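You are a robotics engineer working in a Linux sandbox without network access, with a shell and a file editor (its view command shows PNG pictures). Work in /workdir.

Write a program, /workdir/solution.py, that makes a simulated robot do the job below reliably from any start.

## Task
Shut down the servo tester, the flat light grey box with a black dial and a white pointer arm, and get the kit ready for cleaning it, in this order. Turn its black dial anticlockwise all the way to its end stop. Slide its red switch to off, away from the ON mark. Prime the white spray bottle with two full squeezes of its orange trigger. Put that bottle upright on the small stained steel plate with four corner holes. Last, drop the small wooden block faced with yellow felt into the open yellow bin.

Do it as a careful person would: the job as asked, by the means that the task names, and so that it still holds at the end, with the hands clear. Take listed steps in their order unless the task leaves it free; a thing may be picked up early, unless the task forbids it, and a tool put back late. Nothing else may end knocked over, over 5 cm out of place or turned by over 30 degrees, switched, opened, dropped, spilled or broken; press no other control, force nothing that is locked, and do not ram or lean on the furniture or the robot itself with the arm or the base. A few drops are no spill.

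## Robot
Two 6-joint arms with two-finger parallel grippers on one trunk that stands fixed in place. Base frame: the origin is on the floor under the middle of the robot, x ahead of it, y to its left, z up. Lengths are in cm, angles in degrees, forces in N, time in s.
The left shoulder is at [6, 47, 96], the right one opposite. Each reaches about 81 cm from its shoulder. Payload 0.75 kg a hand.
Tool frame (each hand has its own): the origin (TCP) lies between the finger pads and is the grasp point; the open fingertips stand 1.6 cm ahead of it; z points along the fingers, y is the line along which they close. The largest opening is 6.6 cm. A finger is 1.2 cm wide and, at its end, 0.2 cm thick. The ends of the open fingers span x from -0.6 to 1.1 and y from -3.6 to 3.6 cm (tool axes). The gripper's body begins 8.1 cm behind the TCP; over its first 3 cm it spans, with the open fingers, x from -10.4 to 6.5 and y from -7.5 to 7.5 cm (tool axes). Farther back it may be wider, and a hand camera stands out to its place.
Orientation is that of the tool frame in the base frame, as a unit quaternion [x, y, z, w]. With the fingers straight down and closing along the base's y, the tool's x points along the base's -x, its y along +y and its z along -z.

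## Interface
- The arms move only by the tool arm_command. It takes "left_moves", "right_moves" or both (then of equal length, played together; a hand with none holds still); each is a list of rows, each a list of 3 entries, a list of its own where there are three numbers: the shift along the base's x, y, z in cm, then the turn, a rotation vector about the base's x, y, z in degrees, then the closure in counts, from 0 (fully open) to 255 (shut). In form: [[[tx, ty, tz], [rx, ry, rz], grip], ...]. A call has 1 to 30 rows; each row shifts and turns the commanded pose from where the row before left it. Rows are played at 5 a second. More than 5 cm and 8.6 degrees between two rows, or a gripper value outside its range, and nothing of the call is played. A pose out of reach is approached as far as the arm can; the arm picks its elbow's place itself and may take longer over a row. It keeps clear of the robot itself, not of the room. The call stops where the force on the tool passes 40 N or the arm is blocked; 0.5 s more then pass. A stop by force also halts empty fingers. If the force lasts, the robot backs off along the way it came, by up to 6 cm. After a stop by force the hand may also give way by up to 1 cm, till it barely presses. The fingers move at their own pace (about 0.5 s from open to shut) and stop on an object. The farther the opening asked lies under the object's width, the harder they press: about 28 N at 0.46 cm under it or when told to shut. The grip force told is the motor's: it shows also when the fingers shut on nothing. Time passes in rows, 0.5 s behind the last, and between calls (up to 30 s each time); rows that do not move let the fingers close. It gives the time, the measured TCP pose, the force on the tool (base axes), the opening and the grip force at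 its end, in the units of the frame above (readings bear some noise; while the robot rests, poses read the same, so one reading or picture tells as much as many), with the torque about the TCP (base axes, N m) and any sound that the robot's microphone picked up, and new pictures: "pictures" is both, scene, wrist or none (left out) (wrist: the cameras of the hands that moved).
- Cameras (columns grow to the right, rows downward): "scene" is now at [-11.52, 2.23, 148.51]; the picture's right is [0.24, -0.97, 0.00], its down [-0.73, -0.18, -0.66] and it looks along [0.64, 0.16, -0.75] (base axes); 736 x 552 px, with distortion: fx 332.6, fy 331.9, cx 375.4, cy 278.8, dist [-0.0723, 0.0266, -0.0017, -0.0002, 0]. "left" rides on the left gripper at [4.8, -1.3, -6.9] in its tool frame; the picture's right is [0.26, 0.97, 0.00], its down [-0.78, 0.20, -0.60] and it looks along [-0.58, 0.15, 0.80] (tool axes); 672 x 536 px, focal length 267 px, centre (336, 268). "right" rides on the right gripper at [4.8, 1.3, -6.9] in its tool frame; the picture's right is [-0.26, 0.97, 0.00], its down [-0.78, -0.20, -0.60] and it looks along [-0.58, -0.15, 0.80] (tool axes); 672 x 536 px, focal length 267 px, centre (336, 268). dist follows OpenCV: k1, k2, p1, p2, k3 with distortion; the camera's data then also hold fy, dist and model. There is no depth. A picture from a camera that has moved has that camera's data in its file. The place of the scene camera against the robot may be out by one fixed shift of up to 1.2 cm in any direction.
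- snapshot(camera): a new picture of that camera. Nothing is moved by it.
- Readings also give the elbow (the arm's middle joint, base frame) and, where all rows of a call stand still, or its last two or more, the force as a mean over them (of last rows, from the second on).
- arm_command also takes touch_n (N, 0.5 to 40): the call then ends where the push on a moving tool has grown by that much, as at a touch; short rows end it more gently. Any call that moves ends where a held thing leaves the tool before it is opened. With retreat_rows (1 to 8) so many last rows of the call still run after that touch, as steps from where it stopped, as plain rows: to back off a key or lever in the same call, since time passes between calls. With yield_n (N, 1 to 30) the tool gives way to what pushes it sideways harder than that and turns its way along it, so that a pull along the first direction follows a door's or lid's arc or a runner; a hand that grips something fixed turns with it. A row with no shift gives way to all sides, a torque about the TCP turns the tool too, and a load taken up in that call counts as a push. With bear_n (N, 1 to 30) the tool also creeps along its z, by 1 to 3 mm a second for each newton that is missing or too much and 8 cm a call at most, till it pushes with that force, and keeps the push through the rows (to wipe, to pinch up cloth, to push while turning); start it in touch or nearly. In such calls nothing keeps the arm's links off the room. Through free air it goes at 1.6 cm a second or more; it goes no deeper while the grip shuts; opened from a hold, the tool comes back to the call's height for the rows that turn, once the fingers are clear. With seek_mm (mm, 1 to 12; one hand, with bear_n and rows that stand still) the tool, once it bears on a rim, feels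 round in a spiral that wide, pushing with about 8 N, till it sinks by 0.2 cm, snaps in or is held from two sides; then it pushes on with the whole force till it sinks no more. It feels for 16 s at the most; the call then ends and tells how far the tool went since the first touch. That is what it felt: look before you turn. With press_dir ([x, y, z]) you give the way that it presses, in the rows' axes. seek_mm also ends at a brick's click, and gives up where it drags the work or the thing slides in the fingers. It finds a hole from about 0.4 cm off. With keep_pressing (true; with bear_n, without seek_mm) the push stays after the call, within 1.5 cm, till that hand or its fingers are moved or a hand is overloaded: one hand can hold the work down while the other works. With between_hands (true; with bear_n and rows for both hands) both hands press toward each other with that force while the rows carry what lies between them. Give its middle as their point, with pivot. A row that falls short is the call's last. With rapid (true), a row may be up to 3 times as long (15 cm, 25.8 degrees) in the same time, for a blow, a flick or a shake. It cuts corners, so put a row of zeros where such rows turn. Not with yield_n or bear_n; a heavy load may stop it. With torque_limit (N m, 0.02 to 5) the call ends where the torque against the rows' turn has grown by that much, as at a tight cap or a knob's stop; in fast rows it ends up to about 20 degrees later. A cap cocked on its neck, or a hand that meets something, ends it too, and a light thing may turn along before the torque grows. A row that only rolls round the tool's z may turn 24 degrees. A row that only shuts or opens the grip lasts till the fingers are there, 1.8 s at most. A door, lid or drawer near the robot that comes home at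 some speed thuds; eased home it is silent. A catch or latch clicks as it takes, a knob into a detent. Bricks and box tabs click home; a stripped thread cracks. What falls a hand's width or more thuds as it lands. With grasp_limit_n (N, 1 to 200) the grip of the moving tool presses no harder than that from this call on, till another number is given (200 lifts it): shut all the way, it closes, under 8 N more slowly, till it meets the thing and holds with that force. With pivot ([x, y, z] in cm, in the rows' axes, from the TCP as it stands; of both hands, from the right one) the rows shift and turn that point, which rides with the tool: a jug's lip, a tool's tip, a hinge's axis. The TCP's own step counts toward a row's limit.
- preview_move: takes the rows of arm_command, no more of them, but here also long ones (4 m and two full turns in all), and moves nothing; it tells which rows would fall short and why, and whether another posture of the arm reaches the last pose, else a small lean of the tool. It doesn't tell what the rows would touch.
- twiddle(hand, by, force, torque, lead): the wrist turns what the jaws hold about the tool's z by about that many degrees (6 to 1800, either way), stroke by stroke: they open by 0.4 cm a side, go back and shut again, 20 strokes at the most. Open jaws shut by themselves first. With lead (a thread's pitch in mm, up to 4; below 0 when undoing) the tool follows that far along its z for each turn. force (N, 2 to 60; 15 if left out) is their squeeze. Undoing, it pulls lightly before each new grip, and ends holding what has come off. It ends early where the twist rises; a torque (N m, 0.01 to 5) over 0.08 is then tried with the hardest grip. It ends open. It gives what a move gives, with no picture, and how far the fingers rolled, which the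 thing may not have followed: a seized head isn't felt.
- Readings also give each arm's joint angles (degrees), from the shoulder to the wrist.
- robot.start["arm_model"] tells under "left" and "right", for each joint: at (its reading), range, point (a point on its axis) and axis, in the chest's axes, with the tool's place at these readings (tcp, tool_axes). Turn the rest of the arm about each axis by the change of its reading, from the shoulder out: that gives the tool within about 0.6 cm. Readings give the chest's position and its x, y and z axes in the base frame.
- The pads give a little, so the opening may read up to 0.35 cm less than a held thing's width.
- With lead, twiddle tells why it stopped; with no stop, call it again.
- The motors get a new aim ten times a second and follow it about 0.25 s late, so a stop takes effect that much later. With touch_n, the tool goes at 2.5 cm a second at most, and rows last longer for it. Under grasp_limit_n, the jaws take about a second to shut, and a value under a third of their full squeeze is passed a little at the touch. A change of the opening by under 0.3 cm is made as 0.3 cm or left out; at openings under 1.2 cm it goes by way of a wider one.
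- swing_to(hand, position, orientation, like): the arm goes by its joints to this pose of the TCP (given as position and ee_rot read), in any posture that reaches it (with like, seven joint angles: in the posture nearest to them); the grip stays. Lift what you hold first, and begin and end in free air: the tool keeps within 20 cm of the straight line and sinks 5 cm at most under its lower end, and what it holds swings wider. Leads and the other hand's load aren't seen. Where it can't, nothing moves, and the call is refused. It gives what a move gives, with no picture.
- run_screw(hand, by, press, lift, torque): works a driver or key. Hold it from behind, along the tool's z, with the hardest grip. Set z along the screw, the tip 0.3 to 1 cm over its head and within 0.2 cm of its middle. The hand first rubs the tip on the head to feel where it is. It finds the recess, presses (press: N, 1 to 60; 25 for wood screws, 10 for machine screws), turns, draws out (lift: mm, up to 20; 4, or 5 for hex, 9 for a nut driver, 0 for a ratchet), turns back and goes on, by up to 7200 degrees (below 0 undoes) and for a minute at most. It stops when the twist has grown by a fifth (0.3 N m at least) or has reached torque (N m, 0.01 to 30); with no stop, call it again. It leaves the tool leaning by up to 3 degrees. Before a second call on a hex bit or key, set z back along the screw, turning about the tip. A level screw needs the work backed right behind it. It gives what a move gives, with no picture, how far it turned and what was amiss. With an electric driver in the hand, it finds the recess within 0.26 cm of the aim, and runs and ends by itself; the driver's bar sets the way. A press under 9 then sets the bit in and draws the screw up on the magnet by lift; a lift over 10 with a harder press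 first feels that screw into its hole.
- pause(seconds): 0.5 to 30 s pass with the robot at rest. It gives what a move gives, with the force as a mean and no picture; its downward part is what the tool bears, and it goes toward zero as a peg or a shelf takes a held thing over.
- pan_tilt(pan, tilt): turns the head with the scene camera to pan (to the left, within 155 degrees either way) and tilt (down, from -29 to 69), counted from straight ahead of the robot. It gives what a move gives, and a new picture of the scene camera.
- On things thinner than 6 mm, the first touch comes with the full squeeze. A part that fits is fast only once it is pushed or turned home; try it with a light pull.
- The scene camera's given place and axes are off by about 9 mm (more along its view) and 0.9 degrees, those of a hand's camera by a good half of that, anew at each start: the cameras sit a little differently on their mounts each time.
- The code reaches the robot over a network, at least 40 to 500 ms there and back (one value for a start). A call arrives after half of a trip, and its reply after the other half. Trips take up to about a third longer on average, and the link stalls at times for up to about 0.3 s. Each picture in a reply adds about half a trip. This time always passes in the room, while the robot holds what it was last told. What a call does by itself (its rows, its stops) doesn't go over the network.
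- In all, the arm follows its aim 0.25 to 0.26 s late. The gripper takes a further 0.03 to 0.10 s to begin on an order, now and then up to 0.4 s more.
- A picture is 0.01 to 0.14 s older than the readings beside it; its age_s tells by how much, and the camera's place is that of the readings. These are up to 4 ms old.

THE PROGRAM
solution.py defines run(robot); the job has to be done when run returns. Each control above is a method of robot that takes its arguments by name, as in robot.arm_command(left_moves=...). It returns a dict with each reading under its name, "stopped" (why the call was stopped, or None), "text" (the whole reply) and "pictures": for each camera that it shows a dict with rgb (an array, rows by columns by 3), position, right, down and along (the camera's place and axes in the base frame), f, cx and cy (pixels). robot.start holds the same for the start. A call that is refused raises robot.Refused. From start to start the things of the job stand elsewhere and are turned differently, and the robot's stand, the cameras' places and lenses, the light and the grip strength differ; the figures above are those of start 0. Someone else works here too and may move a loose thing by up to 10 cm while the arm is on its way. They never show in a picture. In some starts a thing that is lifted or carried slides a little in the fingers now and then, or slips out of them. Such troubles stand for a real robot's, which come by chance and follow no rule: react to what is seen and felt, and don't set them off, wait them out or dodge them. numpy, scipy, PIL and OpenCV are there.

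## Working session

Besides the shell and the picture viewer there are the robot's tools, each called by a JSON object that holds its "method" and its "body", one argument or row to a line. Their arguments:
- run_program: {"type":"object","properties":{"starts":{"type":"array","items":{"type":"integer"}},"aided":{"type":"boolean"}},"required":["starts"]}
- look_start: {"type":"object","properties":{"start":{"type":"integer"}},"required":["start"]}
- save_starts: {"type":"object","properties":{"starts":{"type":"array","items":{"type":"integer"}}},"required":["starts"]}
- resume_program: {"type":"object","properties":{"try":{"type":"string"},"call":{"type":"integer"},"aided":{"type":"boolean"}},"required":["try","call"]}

Start 0 reads:
time: 0.0
left_position: [26.79, 11.23, 116.61]
left_ee_rot: [0.0, 1.0, 0.004, -0.002]
left_force: [-0.2, -0.5, 0.2]
left_torque: [0.05, -0.01, 0.02]
left_finger_gap: 6.59
left_gripper_force: 0.1
left_joint angles: [59.8, 18.1, 0.0, 44.1, 0.0, 118.3, 59.8]
left_elbow: [13.5, 34.0, 122.7]
right_position: [26.52, -11.77, 116.56]
right_ee_rot: [0.0, 1.0, -0.005, -0.003]
right_force: [-0.4, -0.6, 0.1]
right_torque: [0.0, 0.0, -0.05]
right_finger_gap: 6.59
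right_gripper_force: 0.1
right_joint angles: [59.8, 16.4, 0.0, 47.0, 0.0, 117.3, 59.7]
right_elbow: [13.1, -34.71, 123.1]
chest position: [-0.0, -0.01, 95.99]
chest axes: [[1.0, -0.0002, 0.0], [0.0002, 1.0, 0.0], [0.0, 0.0, 1.0]]
head pan, tilt: [13.6, 48.8]
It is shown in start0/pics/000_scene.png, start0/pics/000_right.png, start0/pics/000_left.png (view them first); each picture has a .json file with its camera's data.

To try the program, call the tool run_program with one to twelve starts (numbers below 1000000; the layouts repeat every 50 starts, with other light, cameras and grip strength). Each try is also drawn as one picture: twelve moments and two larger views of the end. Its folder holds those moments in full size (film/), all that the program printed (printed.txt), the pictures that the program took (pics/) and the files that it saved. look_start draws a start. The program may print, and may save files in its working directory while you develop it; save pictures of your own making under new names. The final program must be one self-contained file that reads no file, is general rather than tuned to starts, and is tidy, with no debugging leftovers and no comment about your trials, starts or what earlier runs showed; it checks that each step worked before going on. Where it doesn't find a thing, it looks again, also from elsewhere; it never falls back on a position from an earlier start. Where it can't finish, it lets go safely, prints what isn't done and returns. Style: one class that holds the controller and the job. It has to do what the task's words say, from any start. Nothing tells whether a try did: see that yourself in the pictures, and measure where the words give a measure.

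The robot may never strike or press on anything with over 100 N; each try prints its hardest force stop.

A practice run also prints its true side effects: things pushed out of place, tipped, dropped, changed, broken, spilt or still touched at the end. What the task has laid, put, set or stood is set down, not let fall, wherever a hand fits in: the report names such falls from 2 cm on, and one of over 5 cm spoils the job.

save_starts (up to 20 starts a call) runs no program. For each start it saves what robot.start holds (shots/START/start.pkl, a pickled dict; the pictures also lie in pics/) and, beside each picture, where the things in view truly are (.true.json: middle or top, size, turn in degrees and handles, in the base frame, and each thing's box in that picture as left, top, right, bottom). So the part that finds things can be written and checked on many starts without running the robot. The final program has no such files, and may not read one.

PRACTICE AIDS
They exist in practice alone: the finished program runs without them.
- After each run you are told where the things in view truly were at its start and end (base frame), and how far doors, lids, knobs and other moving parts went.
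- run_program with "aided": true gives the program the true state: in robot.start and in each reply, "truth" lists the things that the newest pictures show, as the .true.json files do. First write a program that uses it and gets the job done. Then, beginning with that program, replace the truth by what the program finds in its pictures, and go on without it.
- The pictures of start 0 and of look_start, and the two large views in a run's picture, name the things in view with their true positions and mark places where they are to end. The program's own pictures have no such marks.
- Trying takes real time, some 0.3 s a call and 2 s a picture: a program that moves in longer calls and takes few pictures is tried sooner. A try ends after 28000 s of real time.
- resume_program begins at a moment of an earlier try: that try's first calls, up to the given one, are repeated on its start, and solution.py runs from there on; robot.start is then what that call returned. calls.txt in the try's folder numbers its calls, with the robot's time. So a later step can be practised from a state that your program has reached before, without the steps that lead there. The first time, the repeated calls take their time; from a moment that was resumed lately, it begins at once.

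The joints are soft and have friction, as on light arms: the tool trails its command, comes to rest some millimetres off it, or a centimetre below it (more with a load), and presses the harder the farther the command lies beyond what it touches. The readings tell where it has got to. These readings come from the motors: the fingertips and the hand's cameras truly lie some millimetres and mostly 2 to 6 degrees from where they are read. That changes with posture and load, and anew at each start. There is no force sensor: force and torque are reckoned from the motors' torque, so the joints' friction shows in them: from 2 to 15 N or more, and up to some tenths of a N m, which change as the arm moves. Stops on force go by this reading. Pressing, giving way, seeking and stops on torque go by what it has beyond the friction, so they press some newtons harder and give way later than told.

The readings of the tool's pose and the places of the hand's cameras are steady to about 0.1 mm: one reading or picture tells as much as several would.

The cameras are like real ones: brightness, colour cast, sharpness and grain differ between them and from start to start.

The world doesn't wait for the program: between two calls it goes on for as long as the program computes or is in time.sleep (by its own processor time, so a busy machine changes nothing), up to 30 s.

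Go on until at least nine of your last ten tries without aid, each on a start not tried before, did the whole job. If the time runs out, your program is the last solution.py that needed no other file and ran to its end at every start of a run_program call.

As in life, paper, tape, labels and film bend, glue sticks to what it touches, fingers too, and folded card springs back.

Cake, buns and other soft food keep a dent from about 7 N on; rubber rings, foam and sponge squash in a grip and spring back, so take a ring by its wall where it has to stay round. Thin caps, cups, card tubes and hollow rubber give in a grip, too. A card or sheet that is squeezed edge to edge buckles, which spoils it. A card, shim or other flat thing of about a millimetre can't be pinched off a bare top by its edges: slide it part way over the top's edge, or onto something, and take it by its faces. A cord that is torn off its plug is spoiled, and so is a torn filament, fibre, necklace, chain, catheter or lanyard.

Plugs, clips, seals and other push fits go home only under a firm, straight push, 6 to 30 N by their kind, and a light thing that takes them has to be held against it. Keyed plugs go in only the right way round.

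```bash
cd /workdir; ls -laR . | head -50; cat start0/pics/*.json; nproc; free -g; python3 -c "import cv2, scipy, numpy, PIL; print(cv2.__version__, scipy.__version__, numpy.__version__)"; pip list 2>/dev/null
```

```text
.:
total 16
drwxr-xr-x  4 agent agent 4096 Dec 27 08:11 .
drwxr-xr-x 22 root  root  4096 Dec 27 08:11 ..
drwxr-xr-x  2 agent agent 4096 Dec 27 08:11 pics
drwxr-xr-x  3 agent agent 4096 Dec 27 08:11 start0

./pics:
total 8
drwxr-xr-x 2 agent agent 4096 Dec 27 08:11 .
drwxr-xr-x 4 agent agent 4096 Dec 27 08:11 ..

./start0:
total 12
drwxr-xr-x 3 agent agent 4096 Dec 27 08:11 .
drwxr-xr-x 4 agent agent 4096 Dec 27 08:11 ..
drwxr-xr-x 2 agent agent 4096 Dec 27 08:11 pics

./start0/pics:
total 1564
drwxr-xr-x 2 agent agent   4096 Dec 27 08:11 .
drwxr-xr-x 3 agent agent   4096 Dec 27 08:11 ..
-rw-r--r-- 1 agent agent    193 Jan  1  1970 000_left.json
-rw-r--r-- 1 agent agent 520253 Jan  1  1970 000_left.png
-rw-r--r-- 1 agent agent    197 Jan  1  1970 000_right.json
-rw-r--r-- 1 agent agent 517937 Jan  1  1970 000_right.png
-rw-r--r-- 1 agent agent    276 Jan  1  1970 000_scene.json
-rw-r--r-- 1 agent agent 534635 Jan  1  1970 000_scene.png
{"position": [21.88, 9.9, 123.49], "right": [-0.2542, 0.9671, 0.0092], "down": [0.7786, 0.199, 0.5951], "along": [0.5737, 0.1585, -0.8036], "f": 267.1, "cx": 336.0, "cy": 268.0, "age_s": 0.043}{"position": [21.78, -10.42, 123.4], "right": [0.2558, 0.9666, -0.0116], "down": [0.7791, -0.199, 0.5944], "along": [0.5723, -0.1611, -0.8041], "f": 267.1, "cx": 336.0, "cy": 268.0, "age_s": 0.049}{"position": [-11.52, 2.23, 148.51], "right": [0.2355, -0.9719, 0.0], "down": [-0.7312, -0.1772, -0.6587], "along": [0.6402, 0.1551, -0.7524], "f": 332.6, "cx": 375.4, "cy": 278.8, "fy": 331.9, "dist": [-0.0723, 0.0266, -0.0017, -0.0002, 0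], "model": "radial", "age_s": 0.037}2
               total        used        free      shared  buff/cache   available
Mem:               3           0           3           0           0           3
Swap:              0           0           0
4.12.0 1.16.1 2.3.5
```

View /workdir/start0/pics/000_scene.png

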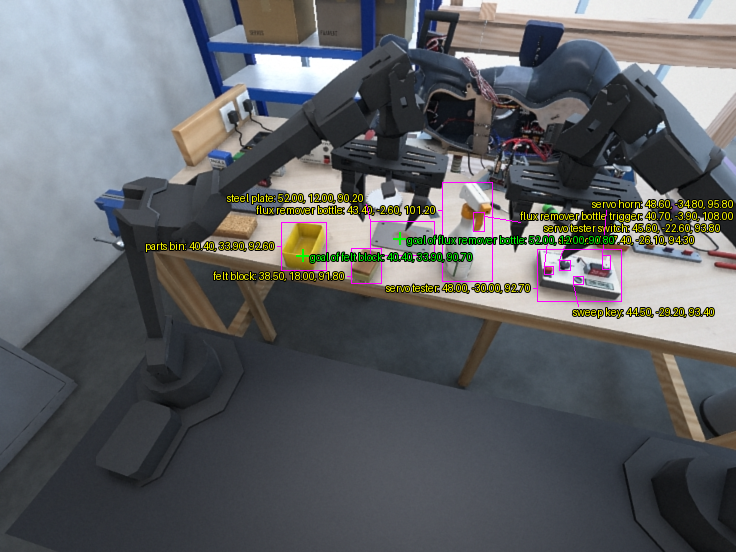

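View /workdir/start0/pics/000_left.png

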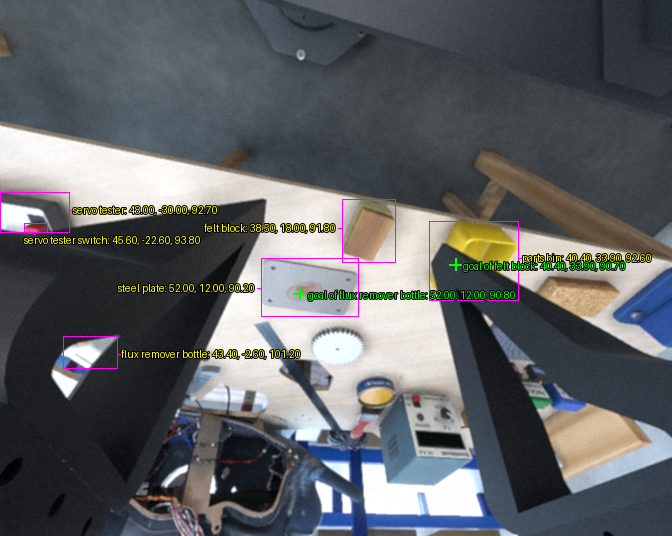

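View /workdir/start0/pics/000_right.png

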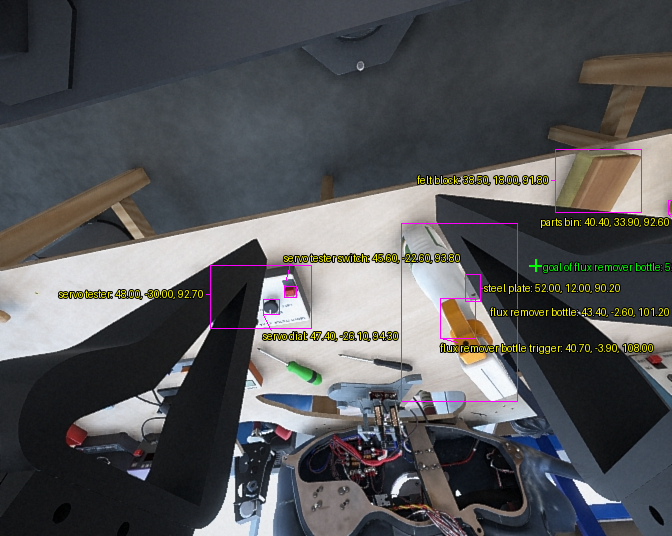

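{"method": "save_starts", "body": {
  "starts": [0,1,2,3,4,5,6,7,8,9,10,11,12,13,14,15,16,17,18,19]
}}

```text
shots/0: start.pkl, pics/000_scene.true.json, pics/000_right.true.json, pics/000_left.true.json
shots/1: start.pkl, pics/000_scene.true.json, pics/000_right.true.json, pics/000_left.true.json
shots/2: start.pkl, pics/000_scene.true.json, pics/000_right.true.json, pics/000_left.true.json
shots/3: start.pkl, pics/000_scene.true.json, pics/000_right.true.json, pics/000_left.true.json
shots/4: start.pkl, pics/000_scene.true.json, pics/000_right.true.json, pics/000_left.true.json
shots/5: start.pkl, pics/000_scene.true.json, pics/000_right.true.json, pics/000_left.true.json
shots/6: start.pkl, pics/000_scene.true.json, pics/000_right.true.json, pics/000_left.true.json
shots/7: start.pkl, pics/000_scene.true.json, pics/000_right.true.json, pics/000_left.true.json
shots/8: start.pkl, pics/000_scene.true.json, pics/000_right.true.json, pics/000_left.true.json
shots/9: start.pkl, pics/000_scene.true.json, pics/000_right.true.json, pics/000_left.true.json
shots/10: start.pkl, pics/000_scene.true.json, pics/000_right.true.json, pics/000_left.true.json
shots/11: start.pkl, pics/000_scene.true.json, pics/000_right.true.json, pics/000_left.true.json
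shots/12: start.pkl, pics/000_scene.true.json, pics/000_right.true.json, pics/000_left.true.json
shots/13: start.pkl, pics/000_scene.true.json, pics/000_right.true.json, pics/000_left.true.json
shots/14: start.pkl, pics/000_scene.true.json, pics/000_right.true.json, pics/000_left.true.json
shots/15: start.pkl, pics/000_scene.true.json, pics/000_right.true.json, pics/000_left.true.json
shots/16: start.pkl, pics/000_scene.true.json, pics/000_right.true.json, pics/000_left.true.json
shots/17: start.pkl, pics/000_scene.true.json, pics/000_right.true.json, pics/000_left.true.json
shots/18: start.pkl, pics/000_scene.true.json, pics/000_right.true.json, pics/000_left.true.json
shots/19: start.pkl, pics/000_scene.true.json, pics/000_right.true.json, pics/000_left.true.json
```

```bash
cd /workdir; ls -R shots/0; cat shots/0/pics/000_scene.true.json; echo; python3 -c "
import pickle
s=pickle.load(open('shots/0/start.pkl','rb'))
for k,v in s.items():
    if k=='pictures':
        for c,p in v.items():
            print(c,{a:(b if a!='rgb' else b.shape) for a,b in p.items()})
    else: print(k,repr(v))
"
```

```text
shots/0:
pics
start.pkl

shots/0/pics:
000_left.json
000_left.png
000_left.true.json
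000_right.json
000_right.png
000_right.true.json
000_scene.json
000_scene.png
000_scene.true.json
{"time_s": 0.0, "things": [{"name": "servo dial", "centre": [47.4, -26.1, 94.3], "handles": [[47.4, -26.1, 94.6]], "moves": "turns", "axis": [0.0, 0.0, -1.0], "pivot": [47.4, -26.1, 93.2], "now": 80.0, "shut_open": [0.0, 120.0], "box": [559, 260, 570, 270]}, {"name": "servo tester switch", "centre": [45.6, -22.6, 93.8], "handles": [[45.6, -22.6, 93.9]], "moves": "slides", "axis": [1.0, 0.0, 0.0], "now": 1.0, "shut_open": [0.0, 1.0], "box": [544, 266, 553, 274]}, {"name": "flux remover bottle trigger", "centre": [40.7, -3.9, 108.0], "handles": [[40.0, -4.2, 107.5]], "moves": "turns", "axis": [0.43, -0.9, 0.0], "pivot": [41.0, -3.7, 110.3], "now": -0.0, "shut_open": [0.0, 20.0], "box": [473, 212, 484, 231]}, {"name": "flux remover bottle", "centre": [43.4, -2.6, 101.2], "size": [9.9, 5.2, 22.5], "yaw": 25.0, "tilt": 0, "foot_top_z": [90.0, 112.5], "box": [442, 182, 492, 281]}, {"name": "steel plate", "centre": [52.0, 12.0, 90.2], "size": [14.7, 9.7, 0.5], "yaw": -90.0, "tilt": 0, "foot_top_z": [90.0, 90.5], "box": [370, 221, 434, 255]}, {"name": "felt block", "centre": [38.5, 18.0, 91.8], "size": [7.0, 4.5, 3.7], "yaw": -8.0, "tilt": 0, "foot_top_z": [90.0, 93.7], "box": [351, 248, 381, 283]}, {"name": "parts bin", "centre": [40.4, 33.9, 92.6], "size": [11.2, 7.2, 5.2], "yaw": -176.0, "tilt": 0, "foot_top_z": [90.0, 95.2], "box": [281, 222, 326, 270]}, {"name": "sweep key", "centre": [44.5, -29.2, 93.4], "handles": [[44.5, -29.2, 93.5]], "moves": "slides", "axis": [0.0, 0.0, -1.0], "now": -0.0, "shut_open": [0.0, 0.2], "box": [573, 276, 583, 284]}, {"name": "servo tester", "centre": [48.0, -30.0, 92.7], "size": [17.0, 10.0, 5.4], "yaw": -90.0, "tilt": 0, "foot_top_z": [90.0, 95.4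], "box": [537, 249, 621, 301]}, {"name": "servo horn", "centre": [48.6, -34.8, 95.8], "moves": "turns", "axis": [0.0, 0.0, -1.0], "pivot": [47.8, -34.5, 95.4], "now": 20.1, "shut_open": [-70.0, 70.0], "box": [602, 255, 610, 269]}]}
stopped None
text 'time: 0.0\nleft_position: [26.79, 11.23, 116.61]\nleft_ee_rot: [0.0, 1.0, 0.004, -0.002]\nleft_force: [-0.2, -0.5, 0.2]\nleft_torque: [0.05, -0.01, 0.02]\nleft_finger_gap: 6.59\nleft_gripper_force: 0.1\nleft_joint angles: [59.8, 18.1, 0.0, 44.1, 0.0, 118.3, 59.8]\nleft_elbow: [13.5, 34.0, 122.7]\nright_position: [26.52, -11.77, 116.56]\nright_ee_rot: [0.0, 1.0, -0.005, -0.003]\nright_force: [-0.4, -0.6, 0.1]\nright_torque: [0.0, 0.0, -0.05]\nright_finger_gap: 6.59\nright_gripper_force: 0.1\nright_joint angles: [59.8, 16.4, 0.0, 47.0, 0.0, 117.3, 59.7]\nright_elbow: [13.1, -34.71, 123.1]\nchest position: [-0.0, -0.01, 95.99]\nchest axes: [[1.0, -0.0002, 0.0], [0.0002, 1.0, 0.0], [0.0, 0.0, 1.0]]\nhead pan, tilt: [13.6, 48.8]'
time 0.0
left_position [26.79, 11.23, 116.61]
left_ee_rot [0.0, 1.0, 0.004, -0.002]
left_force [-0.2, -0.5, 0.2]
left_torque [0.05, -0.01, 0.02]
left_finger_gap 6.59
left_gripper_force 0.1
left_joint angles [59.8, 18.1, 0.0, 44.1, 0.0, 118.3, 59.8]
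left_elbow [13.5, 34.0, 122.7]
right_position [26.52, -11.77, 116.56]
right_ee_rot [0.0, 1.0, -0.005, -0.003]
right_force [-0.4, -0.6, 0.1]
right_torque [0.0, 0.0, -0.05]
right_finger_gap 6.59
right_gripper_force 0.1
right_joint angles [59.8, 16.4, 0.0, 47.0, 0.0, 117.3, 59.7]
right_elbow [13.1, -34.71, 123.1]
chest position [-0.0, -0.01, 95.99]
chest axes [[1.0, -0.0002, 0.0], [0.0002, 1.0, 0.0], [0.0, 0.0, 1.0]]
head pan, tilt [13.6, 48.8]
scene {'position': array([-11.52,   2.23, 148.51]), 'right': array([ 0.2355, -0.9719,  0.    ]), 'down': array([-0.7312, -0.1772, -0.6587]), 'along': array([ 0.6402,  0.1551, -0.7524]), 'f': 332.6, 'cx': 375.4, 'cy': 278.8, 'fy': 331.9, 'dist': array([-0.0723,  0.0266, -0.0017, -0.0002,  0.    ]), 'model': 'radial', 'age_s': 0.037, 'rgb': (552, 736, 3)}
right {'position': array([ 21.78, -10.42, 123.4 ]), 'right': array([ 0.2558,  0.9666, -0.0116]), 'down': array([ 0.7791, -0.199 ,  0.5944]), 'along': array([ 0.5723, -0.1611, -0.8041]), 'f': 267.1, 'cx': 336.0, 'cy': 268.0, 'age_s': 0.049, 'rgb': (536, 672, 3)}
left {'position': array([ 21.88,   9.9 , 123.49]), 'right': array([-0.2542,  0.9671,  0.0092]), 'down': array([0.7786, 0.199 , 0.5951]), 'along': array([ 0.5737,  0.1585, -0.8036]), 'f': 267.1, 'cx': 336.0, 'cy': 268.0, 'age_s': 0.043, 'rgb': (536, 672, 3)}
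arm_model {'left': {'at': [59.84, 18.14, 0.0, 44.14, 0.0, 118.3, 59.77], 'range': [[-175.0, 175.0], [-104.0, 70.0], [0.0, 0.0], [2.0, 178.0], [-175.0, 175.0], [-105.0, 126.0], [-175.0, 175.0]], 'point': [[6.0, 47.0, -4.8], [6.0, 47.0, 0.0], [6.0, 47.0, 0.0], [13.53, 34.03, 26.66], [22.43, 18.72, 35.96], [26.88, 11.07, 40.61], [26.82, 11.16, 30.14]], 'axis': [[0.0, 0.0, -1.0], [0.8647, 0.5024, 0.0], [0.0, 0.0, 0.0], [0.8647, 0.5024, 0.0], [-0.4447, 0.7654, -0.4652], [0.8647, 0.5024, 0.0], [0.0051, -0.0087, 0.9999]], 'slides': [False, False, False, False, False, False, False], 'tcp': [26.78, 11.24, 20.64], 'tool_axes': [[-1.0, 0.0005, 0.0043], [0.0006, 1.0, 0.0087], [-0.0043, 0.0087, -1.0]]}, 'right': {'at': [59.76, 16.41, 0.0, 47.0, 0.03, 117.31, 59.67], 'range': [[-175.0, 175.0], [-104.0, 70.0], [0.0, 0.0], [2.0, 178.0], [-175.0, 175.0], [-105.0, 126.0], [-175.0, 175.0]], 'point': [[6.0, -47.0, -4.81], [6.0, -47.0, 0.0], [6.0, -47.0, 0.0], [13.14, -34.74, 27.1], [22.15, -19.29, 36.05], [26.65, -11.57, 40.52], [26.58, -11.68, 30.05]], 'axis': [[0.0, 0.0, 1.0], [-0.864, 0.5036, 0.0], [0.0, 0.0, 0.0], [-0.864, 0.5036, 0.0], [0.4503, 0.7726, 0.4476], [-0.8641, 0.5034, 0.0004], [-0.0067, -0.0107, -0.9999]], 'slides': [False, False, False, False, False, False, False], 'tcp': [26.53, -11.78, 20.55], 'tool_axes': [[-1.0, -0.001, 0.0059], [-0.001, 0.9999, -0.0107], [-0.0059, -0.0107, -0.9999]]}}
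```

{"method": "save_starts", "body": {
  "starts": [20,21,22,23,24,25,26,27,28,29]
}}

```text
shots/20: start.pkl, pics/000_scene.true.json, pics/000_right.true.json, pics/000_left.true.json
shots/21: start.pkl, pics/000_scene.true.json, pics/000_right.true.json, pics/000_left.true.json
shots/22: start.pkl, pics/000_scene.true.json, pics/000_right.true.json, pics/000_left.true.json
shots/23: start.pkl, pics/000_scene.true.json, pics/000_right.true.json, pics/000_left.true.json
shots/24: start.pkl, pics/000_scene.true.json, pics/000_right.true.json, pics/000_left.true.json
shots/25: start.pkl, pics/000_scene.true.json, pics/000_right.true.json, pics/000_left.true.json
shots/26: start.pkl, pics/000_scene.true.json, pics/000_right.true.json, pics/000_left.true.json
shots/27: start.pkl, pics/000_scene.true.json, pics/000_right.true.json, pics/000_left.true.json
shots/28: start.pkl, pics/000_scene.true.json, pics/000_right.true.json, pics/000_left.true.json
shots/29: start.pkl, pics/000_scene.true.json, pics/000_right.true.json, pics/000_left.true.json
```

```bash
cd /workdir; cat > tab.py <<'E'
import json,pickle,glob
for s in range(50):
    try: st=pickle.load(open(f'shots/{s}/start.pkl','rb'))
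    except: continue
    th={}
    for c in ['left','right','scene']:
        for t in json.load(open(f'shots/{s}/pics/000_{c}.true.json'))['things']: th[t['name']]=t
    print('start',s,st['left_position'],st['right_position'],st['head pan, tilt'],st['chest position'],st['pictures']['scene']['position'], st['pictures']['scene']['f'])
    for n,t in sorted(th.items()):
        print('    ',n,{k:v for k,v in t.items() if k not in('name','box','moves','tilt')})
E
python3 tab.py | head -130
```

```text
start 0 [26.79, 11.23, 116.61] [26.52, -11.77, 116.56] [13.6, 48.8] [-0.0, -0.01, 95.99] [-11.52   2.23 148.51] 332.6
     felt block {'centre': [38.5, 18.0, 91.8], 'size': [7.0, 4.5, 3.7], 'yaw': -8.0, 'foot_top_z': [90.0, 93.7]}
     flux remover bottle {'centre': [43.4, -2.6, 101.2], 'size': [9.9, 5.2, 22.5], 'yaw': 25.0, 'foot_top_z': [90.0, 112.5]}
     flux remover bottle trigger {'centre': [40.7, -3.9, 108.0], 'handles': [[40.0, -4.2, 107.5]], 'axis': [0.43, -0.9, 0.0], 'pivot': [41.0, -3.7, 110.3], 'now': -0.0, 'shut_open': [0.0, 20.0]}
     parts bin {'centre': [40.4, 33.9, 92.6], 'size': [11.2, 7.2, 5.2], 'yaw': -176.0, 'foot_top_z': [90.0, 95.2]}
     servo dial {'centre': [47.4, -26.1, 94.3], 'handles': [[47.4, -26.1, 94.6]], 'axis': [0.0, 0.0, -1.0], 'pivot': [47.4, -26.1, 93.2], 'now': 80.0, 'shut_open': [0.0, 120.0]}
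     servo horn {'centre': [48.6, -34.8, 95.8], 'axis': [0.0, 0.0, -1.0], 'pivot': [47.8, -34.5, 95.4], 'now': 20.1, 'shut_open': [-70.0, 70.0]}
     servo tester {'centre': [48.0, -30.0, 92.7], 'size': [17.0, 10.0, 5.4], 'yaw': -90.0, 'foot_top_z': [90.0, 95.4]}
     servo tester switch {'centre': [45.6, -22.6, 93.8], 'handles': [[45.6, -22.6, 93.9]], 'axis': [1.0, 0.0, 0.0], 'now': 1.0, 'shut_open': [0.0, 1.0]}
     steel plate {'centre': [52.0, 12.0, 90.2], 'size': [14.7, 9.7, 0.5], 'yaw': -90.0, 'foot_top_z': [90.0, 90.5]}
     sweep key {'centre': [44.5, -29.2, 93.4], 'handles': [[44.5, -29.2, 93.5]], 'axis': [0.0, 0.0, -1.0], 'now': -0.0, 'shut_open': [0.0, 0.2]}
start 1 [30.02, 47.0, 116.39] [30.41, -32.23, 116.78] [-3.6, 44.2] [-0.01, -0.0, 96.0] [-10.74  -0.62 149.29] 332.8
     felt block {'centre': [38.3, 14.2, 91.8], 'size': [7.0, 4.5, 3.7], 'yaw': -174.0, 'foot_top_z': [90.0, 93.7]}
     flux remover bottle {'centre': [29.1, -25.4, 101.2], 'size': [9.9, 5.2, 22.5], 'yaw': 171.0, 'foot_top_z': [90.0, 112.5]}
     flux remover bottle trigger {'centre': [32.2, -25.9, 108.0], 'handles': [[32.8, -26.0, 107.5]], 'axis': [0.16, 0.99, 0.0], 'pivot': [31.8, -25.9, 110.3], 'now': -0.0, 'shut_open': [0.0, 20.0]}
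     parts bin {'centre': [34.0, 26.5, 92.6], 'size': [11.2, 7.2, 5.2], 'yaw': -126.0, 'foot_top_z': [90.0, 95.2]}
     printed panel {'centre': [47.0, 46.0, 90.6], 'size': [16.0, 11.0, 1.2], 'yaw': -87.0, 'foot_top_z': [90.0, 91.2]}
     sanding block {'centre': [34.0, 46.0, 91.5], 'size': [11.0, 6.2, 3.0], 'yaw': -85.0, 'foot_top_z': [90.0, 93.0]}
     servo {'centre': [55.7, 55.5, 92.0], 'size': [5.3, 2.3, 4.1], 'yaw': -88.0, 'foot_top_z': [90.0, 94.1]}
     servo dial {'centre': [37.4, -36.1, 94.3], 'handles': [[37.4, -36.1, 94.6]], 'axis': [0.0, 0.0, -1.0], 'pivot': [37.4, -36.1, 93.2], 'now': 80.0, 'shut_open': [0.0, 120.0]}
     servo horn {'centre': [38.6, -44.8, 95.8], 'axis': [0.0, 0.0, -1.0], 'pivot': [37.8, -44.5, 95.4], 'now': 20.1, 'shut_open': [-70.0, 70.0]}
     servo tester {'centre': [38.0, -40.0, 92.7], 'size': [17.0, 10.0, 5.4], 'yaw': -90.0, 'foot_top_z': [90.0, 95.4]}
     servo tester switch {'centre': [35.6, -32.6, 93.8], 'handles': [[35.6, -32.6, 93.9]], 'axis': [1.0, 0.0, 0.0], 'now': 1.0, 'shut_open': [0.0, 1.0]}
     steel plate {'centre': [45.8, -5.0, 90.2], 'size': [14.7, 9.7, 0.5], 'yaw': 95.0, 'foot_top_z': [90.0, 90.5]}
     sweep key {'centre': [34.5, -39.2, 93.4], 'handles': [[34.5, -39.2, 93.5]], 'axis': [0.0, 0.0, -1.0], 'now': -0.0, 'shut_open': [0.0, 0.2]}
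     vice jaw {'centre': [26.1, 67.0, 97.0], 'axis': [-1.0, 0.0, 0.0], 'now': 0.0, 'shut_open': [0.0, 8.0]}
     vice screw bar {'centre': [18.6, 67.0, 94.6], 'handles': [[18.4, 67.0, 94.6]], 'axis': [-1.0, 0.0, 0.0], 'pivot': [20.2, 67.0, 94.6], 'now': 0.0, 'shut_open': [0.0, 200.0]}
start 2 [30.0, 47.04, 116.16] [26.98, -22.97, 116.67] [-5.3, 31.1] [-0.01, -0.01, 96.0] [ -9.63  -1.02 151.7 ] 369.3
     felt block {'centre': [45.6, 0.6, 91.8], 'size': [7.0, 4.5, 3.7], 'yaw': 73.0, 'foot_top_z': [90.0, 93.7]}
     flux remover bottle {'centre': [56.9, -28.7, 101.2], 'size': [9.9, 5.2, 22.5], 'yaw': -61.0, 'foot_top_z': [90.0, 112.5]}
     flux remover bottle trigger {'centre': [55.4, -26.0, 108.0], 'handles': [[55.1, -25.4, 107.5]], 'axis': [-0.87, -0.49, 0.0], 'pivot': [55.6, -26.3, 110.3], 'now': -0.0, 'shut_open': [0.0, 20.0]}
     parts bin {'centre': [55.8, 21.4, 92.6], 'size': [11.2, 7.2, 5.2], 'yaw': -28.0, 'foot_top_z': [90.0, 95.2]}
     printed panel {'centre': [62.0, 41.0, 90.6], 'size': [16.0, 11.0, 1.2], 'yaw': -87.0, 'foot_top_z': [90.0, 91.2]}
     sanding block {'centre': [49.0, 41.0, 91.5], 'size': [11.0, 6.2, 3.0], 'yaw': -85.0, 'foot_top_z': [90.0, 93.0]}
     servo dial {'centre': [52.4, -41.1, 94.3], 'handles': [[52.4, -41.1, 94.6]], 'axis': [0.0, 0.0, -1.0], 'pivot': [52.4, -41.1, 93.2], 'now': 80.0, 'shut_open': [0.0, 120.0]}
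     servo tester {'centre': [53.0, -45.0, 92.7], 'size': [17.0, 10.0, 5.4], 'yaw': -90.0, 'foot_top_z': [90.0, 95.4]}
     servo tester switch {'centre': [50.6, -37.6, 93.8], 'handles': [[50.6, -37.6, 93.9]], 'axis': [1.0, 0.0, 0.0], 'now': 1.0, 'shut_open': [0.0, 1.0]}
     steel plate {'centre': [57.0, -3.0, 90.2], 'size': [14.7, 9.7, 0.5], 'yaw': -90.0, 'foot_top_z': [90.0, 90.5]}
     sweep key {'centre': [49.5, -44.2, 93.4], 'handles': [[49.5, -44.2, 93.5]], 'axis': [0.0, 0.0, -1.0], 'now': -0.0, 'shut_open': [0.0, 0.2]}
     vice jaw {'centre': [41.1, 62.0, 97.0], 'axis': [-1.0, 0.0, 0.0], 'now': 0.0, 'shut_open': [0.0, 8.0]}
     vice screw bar {'centre': [33.6, 62.0, 94.6], 'handles': [[33.4, 62.0, 94.6]], 'axis': [-1.0, 0.0, 0.0], 'pivot': [35.2, 62.0, 94.6], 'now': 0.0, 'shut_open': [0.0, 200.0]}
start 3 [30.06, 47.03, 116.32] [28.47, -21.13, 116.69] [7.3, 39.1] [0.01, 0.02, 96.01] [-10.3    1.35 150.19] 393.1
     felt block {'centre': [36.6, 8.6, 91.8], 'size': [7.0, 4.5, 3.7], 'yaw': -15.0, 'foot_top_z': [90.0, 93.7]}
     flux remover bottle {'centre': [38.7, -9.5, 101.2], 'size': [9.9, 5.2, 22.5], 'yaw': -121.0, 'foot_top_z': [90.0, 112.5]}
     flux remover bottle trigger {'centre': [40.3, -6.9, 108.0], 'handles': [[40.7, -6.3, 107.5]], 'axis': [-0.86, 0.52, 0.0], 'pivot': [40.1, -7.2, 110.3], 'now': -0.0, 'shut_open': [0.0, 20.0]}
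     parts bin {'centre': [35.6, 25.2, 92.6], 'size': [11.2, 7.2, 5.2], 'yaw': 98.0, 'foot_top_z': [90.0, 95.2]}
     printed panel {'centre': [52.0, 51.0, 90.6], 'size': [16.0, 11.0, 1.2], 'yaw': -87.0, 'foot_top_z': [90.0, 91.2]}
     sanding block {'centre': [39.0, 51.0, 91.5], 'size': [11.0, 6.2, 3.0], 'yaw': -85.0, 'foot_top_z': [90.0, 93.0]}
     servo {'centre': [60.7, 60.5, 92.0], 'size': [5.3, 2.3, 4.1], 'yaw': -88.0, 'foot_top_z': [90.0, 94.1]}
     servo dial {'centre': [42.4, -31.1, 94.3], 'handles': [[42.4, -31.1, 94.6]], 'axis': [0.0, 0.0, -1.0], 'pivot': [42.4, -31.1, 93.2], 'now': 80.0, 'shut_open': [0.0, 120.0]}
     servo horn {'centre': [43.6, -39.8, 95.8], 'axis': [0.0, 0.0, -1.0], 'pivot': [42.8, -39.5, 95.4], 'now': 20.1, 'shut_open': [-70.0, 70.0]}
     servo tester {'centre': [43.0, -35.0, 92.7], 'size': [17.0, 10.0, 5.4], 'yaw': -90.0, 'foot_top_z': [90.0, 95.4]}
     servo tester switch {'centre': [40.6, -27.6, 93.8], 'handles': [[40.6, -27.6, 93.9]], 'axis': [1.0, 0.0, 0.0], 'now': 1.0, 'shut_open': [0.0, 1.0]}
     steel plate {'centre': [47.0, 7.0, 90.2], 'size': [14.7, 9.7, 0.5], 'yaw': -90.0, 'foot_top_z': [90.0, 90.5]}
     sweep key {'centre': [39.5, -34.2, 93.4], 'handles': [[39.5, -34.2, 93.5]], 'axis': [0.0, 0.0, -1.0], 'now': -0.0, 'shut_open': [0.0, 0.2]}
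     vice jaw {'centre': [31.1, 72.0, 97.0], 'axis': [-1.0, 0.0, 0.0], 'now': 0.0, 'shut_open': [0.0, 8.0]}
     vice screw bar {'centre': [23.6, 72.0, 94.6], 'handles': [[23.4, 72.0, 94.6]], 'axis': [-1.0, 0.0, 0.0], 'pivot': [25.2, 72.0, 94.6], 'now': 0.0, 'shut_open': [0.0, 200.0]}
start 4 [30.03, 46.99, 116.29] [30.0, -29.16, 116.7] [-2.3, 46.2] [-0.02, -0.01, 95.98] [-10.95  -0.4  148.95] 386.8
     felt block {'centre': [30.4, 8.7, 91.8], 'size': [7.0, 4.5, 3.7], 'yaw': -29.0, 'foot_top_z': [90.0, 93.7]}
     flux remover bottle {'centre': [39.6, -17.2, 101.2], 'size': [9.9, 5.2, 22.5], 'yaw': -32.0, 'foot_top_z': [90.0, 112.5]}
     flux remover bottle trigger {'centre': [37.0, -15.5, 108.0], 'handles': [[36.4, -15.2, 107.5]], 'axis': [-0.53, -0.85, 0.0], 'pivot': [37.3, -15.8, 110.3], 'now': -0.0, 'shut_open': [0.0, 20.0]}
     parts bin {'centre': [31.3, 25.2, 92.6], 'size': [11.2, 7.2, 5.2], 'yaw': 130.0, 'foot_top_z': [90.0, 95.2]}
     printed panel {'centre': [47.0, 46.0, 90.6], 'size': [16.0, 11.0, 1.2], 'yaw': -87.0, 'foot_top_z': [90.0, 91.2]}
     sanding block {'centre': [34.0, 46.0, 91.5], 'size': [11.0, 6.2, 3.0], 'yaw': -85.0, 'foot_top_z': [90.0, 93.0]}
     servo {'centre': [55.7, 55.5, 92.0], 'size': [5.3, 2.3, 4.1], 'yaw': -88.0, 'foot_top_z': [90.0, 94.1]}
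     servo dial {'centre': [37.4, -36.1, 94.3], 'handles': [[37.4, -36.1, 94.6]], 'axis': [0.0, 0.0, -1.0], 'pivot': [37.4, -36.1, 93.2], 'now': 80.0, 'shut_open': [0.0, 120.0]}
     servo horn {'centre': [38.6, -44.8, 95.8], 'axis': [0.0, 0.0, -1.0], 'pivot': [37.8, -44.5, 95.4], 'now': 20.1, 'shut_open': [-70.0, 70.0]}
     servo tester {'centre': [38.0, -40.0, 92.7], 'size': [17.0, 10.0, 5.4], 'yaw': -90.0, 'foot_top_z': [90.0, 95.4]}
     servo tester switch {'centre': [35.6, -32.6, 93.8], 'handles': [[35.6, -32.6, 93.9]], 'axis': [1.0, 0.0, 0.0], 'now': 1.0, 'shut_open': [0.0, 1.0]}
     steel plate {'centre': [41.7, 0.0, 90.2], 'size': [14.7, 9.7, 0.5], 'yaw': -89.0, 'foot_top_z': [90.0, 90.5]}
     sweep key {'centre': [34.5, -39.2, 93.4], 'handles': [[34.5, -39.2, 93.5]], 'axis': [0.0, 0.0, -1.0], 'now': -0.0, 'shut_open': [0.0, 0.2]}
     vice jaw {'centre': [26.1, 67.0, 97.0], 'axis': [-1.0, 0.0, 0.0], 'now': 0.0, 'shut_open': [0.0, 8.0]}
     vice screw bar {'centre': [18.6, 67.0, 94.6], 'handles': [[18.4, 67.0, 94.6]], 'axis': [-1.0, 0.0, 0.0], 'pivot': [20.2, 67.0, 94.6], 'now': 0.0, 'shut_open': [0.0, 200.0]}
start 5 [30.03, 47.02, 116.33] [23.7, -67.31, 115.9] [8.4, 34.0] [-0.02, -0.01, 96.0] [ -9.9    1.58 151.16] 328.1
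     felt block {'centre': [56.6, 1.4, 91.8], 'size': [7.0, 4.5, 3.7], 'yaw': 55.0, 'foot_top_z': [90.0, 93.7]}
     flux remover bottle {'centre': [62.2, -14.4, 101.2], 'size': [9.9, 5.2, 22.5], 'yaw': 97.0, 'foot_top_z': [90.0, 112.5]}
     flux remover bottle trigger {'centre': [62.6, -17.5, 108.0], 'handles': [[62.7, -18.2, 107.5]], 'axis': [0.99, 0.13, 0.0], 'pivot': [62.5, -17.1, 110.3], 'now': -0.0, 'shut_open': [0.0, 20.0]}
     parts bin {'centre': [64.1, 32.5, 92.6], 'size': [11.2, 7.2, 5.2], 'yaw': -56.0, 'foot_top_z': [90.0, 95.2]}
     sanding block {'centre': [59.0, 56.0, 91.5], 'size': [11.0, 6.2, 3.0], 'yaw': -85.0, 'foot_top_z': [90.0, 93.0]}
     servo dial {'centre': [62.4, -26.1, 94.3], 'handles': [[62.4, -26.1, 94.6]], 'axis': [0.0, 0.0, -1.0], 'pivot': [62.4, -26.1, 93.2], 'now': 80.0, 'shut_open': [0.0, 120.0]}
     servo tester switch {'centre': [60.6, -22.6, 93.8], 'handles': [[60.6, -22.6, 93.9]], 'axis': [1.0, 0.0, 0.0], 'now': 1.0, 'shut_open': [0.0, 1.0]}
     steel plate {'centre': [67.0, 12.0, 90.2], 'size': [14.7, 9.7, 0.5], 'yaw': -90.0, 'foot_top_z': [90.0, 90.5]}
     vice jaw {'centre': [51.1, 77.0, 97.0], 'axis': [-1.0, 0.0, 0.0], 'now': 0.0, 'shut_open': [0.0, 8.0]}
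     vice screw bar {'centre': [43.6, 77.0, 94.6], 'handles': [[43.4, 77.0, 94.6]], 'axis': [-1.0, 0.0, 0.0], 'pivot': [45.2, 77.0, 94.6], 'now': 0.0, 'shut_open': [0.0, 200.0]}
     wire brush {'centre': [56.5, -82.0, 92.0], 'size': [26.6, 3.0, 4.0], 'yaw': -88.0, 'foot_top_z': [90.0, 94.0], 'handles': [[56.2, -74.4, 93.3]]}
start 6 [30.02, 47.02, 116.34] [23.17, -67.79, 115.97] [5.1, 36.8] [0.01, -0.01, 96.0] [-10.06   0.95 150.62] 381.4
     felt block {'centre': [43.3, 19.7, 91.8], 'size': [7.0, 4.5, 3.7], 'yaw': 69.0, 'foot_top_z': [90.0, 93.7]}
     flux remover bottle {'centre': [51.4, -12.1, 101.2], 'size': [9.9, 5.2, 22.5], 'yaw': 139.0, 'foot_top_z': [90.0, 112.5]}
     flux remover bottle trigger {'centre': [53.8, -14.1, 108.0], 'handles': [[54.3, -14.5, 107.5]], 'axis': [0.65, 0.76, 0.0], 'pivot': [53.4, -13.8, 110.3], 'now': -0.0, 'shut_open': [0.0, 20.0]}
     parts bin {'centre': [62.4, 30.4, 92.6], 'size': [11.2, 7.2, 5.2], 'yaw': -7.0, 'foot_top_z': [90.0, 95.2]}
     printed panel {'centre': [62.0, 51.0, 90.6], 'size': [16.0, 11.0, 1.2], 'yaw': -87.0, 'foot_top_z': [90.0, 91.2]}
     sanding block {'centre': [49.0, 51.0, 91.5], 'size': [11.0, 6.2, 3.0], 'yaw': -85.0, 'foot_top_z': [90.0, 93.0]}
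     servo dial {'centre': [52.4, -31.1, 94.3], 'handles': [[52.4, -31.1, 94.6]], 'axis': [0.0, 0.0, -1.0], 'pivot': [52.4, -31.1, 93.2], 'now': 80.0, 'shut_open': [0.0, 120.0]}
     servo tester switch {'centre': [50.6, -27.6, 93.8], 'handles': [[50.6, -27.6, 93.9]], 'axis': [1.0, 0.0, 0.0], 'now': 1.0, 'shut_open': [0.0, 1.0]}
     steel plate {'centre': [57.0, 3.7, 90.2], 'size': [14.7, 9.7, 0.5], 'yaw': -100.0, 'foot_top_z': [90.0, 90.5]}
     vice jaw {'centre': [41.1, 72.0, 97.0], 'axis': [-1.0, 0.0, 0.0], 'now': 0.0, 'shut_open': [0.0, 8.0]}
     vice screw bar {'centre': [33.6, 72.0, 94.6], 'handles': [[33.4, 72.0, 94.6]], 'axis': [-1.0, 0.0, 0.0], 'pivot': [35.2, 72.0, 94.6], 'now': 0.0, 'shut_open': [0.0, 200.0]}
     wire brush {'centre': [46.5, -87.0, 92.0], 'size': [26.6, 3.0, 4.0], 'yaw': -88.0, 'foot_top_z': [90.0, 94.0], 'handles': [[46.2, -79.4, 93.3]]}
start 7 [30.06, 46.98, 116.18] [30.64, -17.85, 116.66] [5.6, 38.2] [-0.02, -0.01, 96.0] [-10.18   1.02 150.37] 342.3
     felt block {'centre': [34.0, 16.6, 91.8], 'size': [7.0, 4.5, 3.7], 'yaw': -35.0, 'foot_top_z': [90.0, 93.7]}
     flux remover bottle {'centre': [48.7, -15.8, 101.2], 'size': [9.9, 5.2, 22.5], 'yaw': -44.0, 'foot_top_z': [90.0, 112.5]}
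     flux remover bottle trigger {'centre': [46.5, -13.7, 108.0], 'handles': [[46.0, -13.2, 107.5]], 'axis': [-0.7, -0.72, 0.0], 'pivot': [46.8, -14.0, 110.3], 'now': -0.0, 'shut_open': [0.0, 20.0]}
     parts bin {'centre': [47.3, 27.5, 92.6], 'size': [11.2, 7.2, 5.2], 'yaw': -144.0, 'foot_top_z': [90.0, 95.2]}
     printed panel {'centre': [52.0, 51.0, 90.6], 'size': [16.0, 11.0, 1.2], 'yaw': -87.0, 'foot_top_z': [90.0, 91.2]}
     sanding block {'centre': [39.0, 51.0, 91.5], 'size': [11.0, 6.2, 3.0], 'yaw': -85.0, 'foot_top_z': [90.0, 93.0]}
     servo {'centre': [60.6, 60.5, 92.0], 'size': [5.3, 2.3, 4.1], 'yaw': -88.0, 'foot_top_z': [90.0, 94.1]}
     servo dial {'centre': [42.4, -31.1, 94.3], 'handles': [[42.4, -31.1, 94.6]], 'axis': [0.0, 0.0, -1.0], 'pivot': [42.4, -31.1, 93.2], 'now': 80.0, 'shut_open': [0.0, 120.0]}
     servo horn {'centre': [43.6, -39.8, 95.8], 'axis': [0.0, 0.0, -1.0], 'pivot': [42.8, -39.5, 95.4], 'now': 20.1, 'shut_open': [-70.0, 70.0]}
     servo tester {'centre': [43.0, -35.0, 92.7], 'size': [17.0, 10.0, 5.4], 'yaw': -90.0, 'foot_top_z': [90.0, 95.4]}
     servo tester switch {'centre': [40.6, -27.6, 93.8], 'handles': [[40.6, -27.6, 93.9]], 'axis': [1.0, 0.0, 0.0], 'now': 1.0, 'shut_open': [0.0, 1.0]}
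     steel plate {'centre': [43.1, 0.7, 90.2], 'size': [14.7, 9.7, 0.5], 'yaw': 35.0, 'foot_top_z': [90.0, 90.5]}
     sweep key {'centre': [39.5, -34.2, 93.4], 'handles': [[39.5, -34.2, 93.5]], 'axis': [0.0, 0.0, -1.0], 'now': -0.0, 'shut_open': [0.0, 0.2]}
     vice jaw {'centre': [31.1, 72.0, 97.0], 'axis': [-1.0, 0.0, 0.0], 'now': 0.0, 'shut_open': [0.0, 8.0]}
     vice screw bar {'centre': [23.6, 72.0, 94.6], 'handles': [[23.4, 72.0, 94.6]], 'axis': [-1.0, 0.0, 0.0], 'pivot': [25.2, 72.0, 94.6], 'now': 0.0, 'shut_open': [0.0, 200.0]}
start 8 [30.01, 46.97, 116.37] [29.66, -19.45, 116.69] [6.5, 47.4] [0.01, -0.01, 95.99] [-11.15   1.08 148.74] 400.5
     felt block {'centre': [34.0, 7.3, 91.8], 'size': [7.0, 4.5, 3.7], 'yaw': -83.0, 'foot_top_z': [90.0, 93.7]}
     flux remover bottle {'centre': [47.3, -9.1, 101.2], 'size': [9.9, 5.2, 22.5], 'yaw': -90.0, 'foot_top_z': [90.0, 112.5]}
     flux remover bottle trigger {'centre': [47.3, -6.0, 108.0], 'handles': [[47.3, -5.3, 107.5]], 'axis': [-1.0, 0.01, 0.0], 'pivot': [47.3, -6.4, 110.3], 'now': -0.0, 'shut_open': [0.0, 20.0]}
     parts bin {'centre': [37.2, 32.4, 92.6], 'size': [11.2, 7.2, 5.2], 'yaw': -72.0, 'foot_top_z': [90.0, 95.2]}
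     printed panel {'centre': [52.0, 51.0, 90.6], 'size': [16.0, 11.0, 1.2], 'yaw': -87.0, 'foot_top_z': [90.0, 91.2]}
     sanding block {'centre': [39.0, 51.0, 91.5], 'size': [11.0, 6.2, 3.0], 'yaw': -85.0, 'foot_top_z': [90.0, 93.0]}
     servo {'centre': [60.6, 60.5, 92.0], 'size': [5.3, 2.3, 4.1], 'yaw': -88.0, 'foot_top_z': [90.0, 94.1]}
     servo dial {'centre': [42.4, -31.1, 94.3], 'handles': [[42.4, -31.1, 94.6]], 'axis': [0.0, 0.0, -1.0], 'pivot': [42.4, -31.1, 93.2], 'now': 80.0, 'shut_open': [0.0, 120.0]}
     servo horn {'centre': [43.6, -39.8, 95.8], 'axis': [0.0, 0.0, -1.0], 'pivot': [42.8, -39.5, 95.4], 'now': 20.1, 'shut_open': [-70.0, 70.0]}
     servo tester {'centre': [43.0, -35.0, 92.7], 'size': [17.0, 10.0, 5.4], 'yaw': -90.0, 'foot_top_z': [90.0, 95.4]}
     servo tester switch {'centre': [40.6, -27.6, 93.8], 'handles': [[40.6, -27.6, 93.9]], 'axis': [1.0, 0.0, 0.0], 'now': 1.0, 'shut_open': [0.0, 1.0]}
     steel plate {'centre': [46.1, 5.9, 90.2], 'size': [14.7, 9.7, 0.5], 'yaw': -77.0, 'foot_top_z': [90.0, 90.5]}
     sweep key {'centre': [39.5, -34.2, 93.4], 'handles': [[39.5, -34.2, 93.5]], 'axis': [0.0, 0.0, -1.0], 'now': -0.0, 'shut_open': [0.0, 0.2]}
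     vice jaw {'centre': [31.1, 72.0, 97.0], 'axis': [-1.0, 0.0, 0.0], 'now': 0.0, 'shut_open': [0.0, 8.0]}
     vice screw bar {'centre': [23.6, 72.0, 94.6], 'handles': [[23.4, 72.0, 94.6]], 'axis': [-1.0, 0.0, 0.0], 'pivot': [25.2, 72.0, 94.6], 'now': 0.0, 'shut_open': [0.0, 200.0]}Traceback (most recent call last):
  File "/workdir/tab.py", line 10, in <module>
    print('    ',n,{k:v for k,v in t.items() if k not in('name','box','moves','tilt')})
    ~~~~~^^^^^^^^^^^^^^^^^^^^^^^^^^^^^^^^^^^^^^^^^^^^^^^^^^^^^^^^^^^^^^^^^^^^^^^^^^^^^^
BrokenPipeError: [Errno 32] Broken pipe
```

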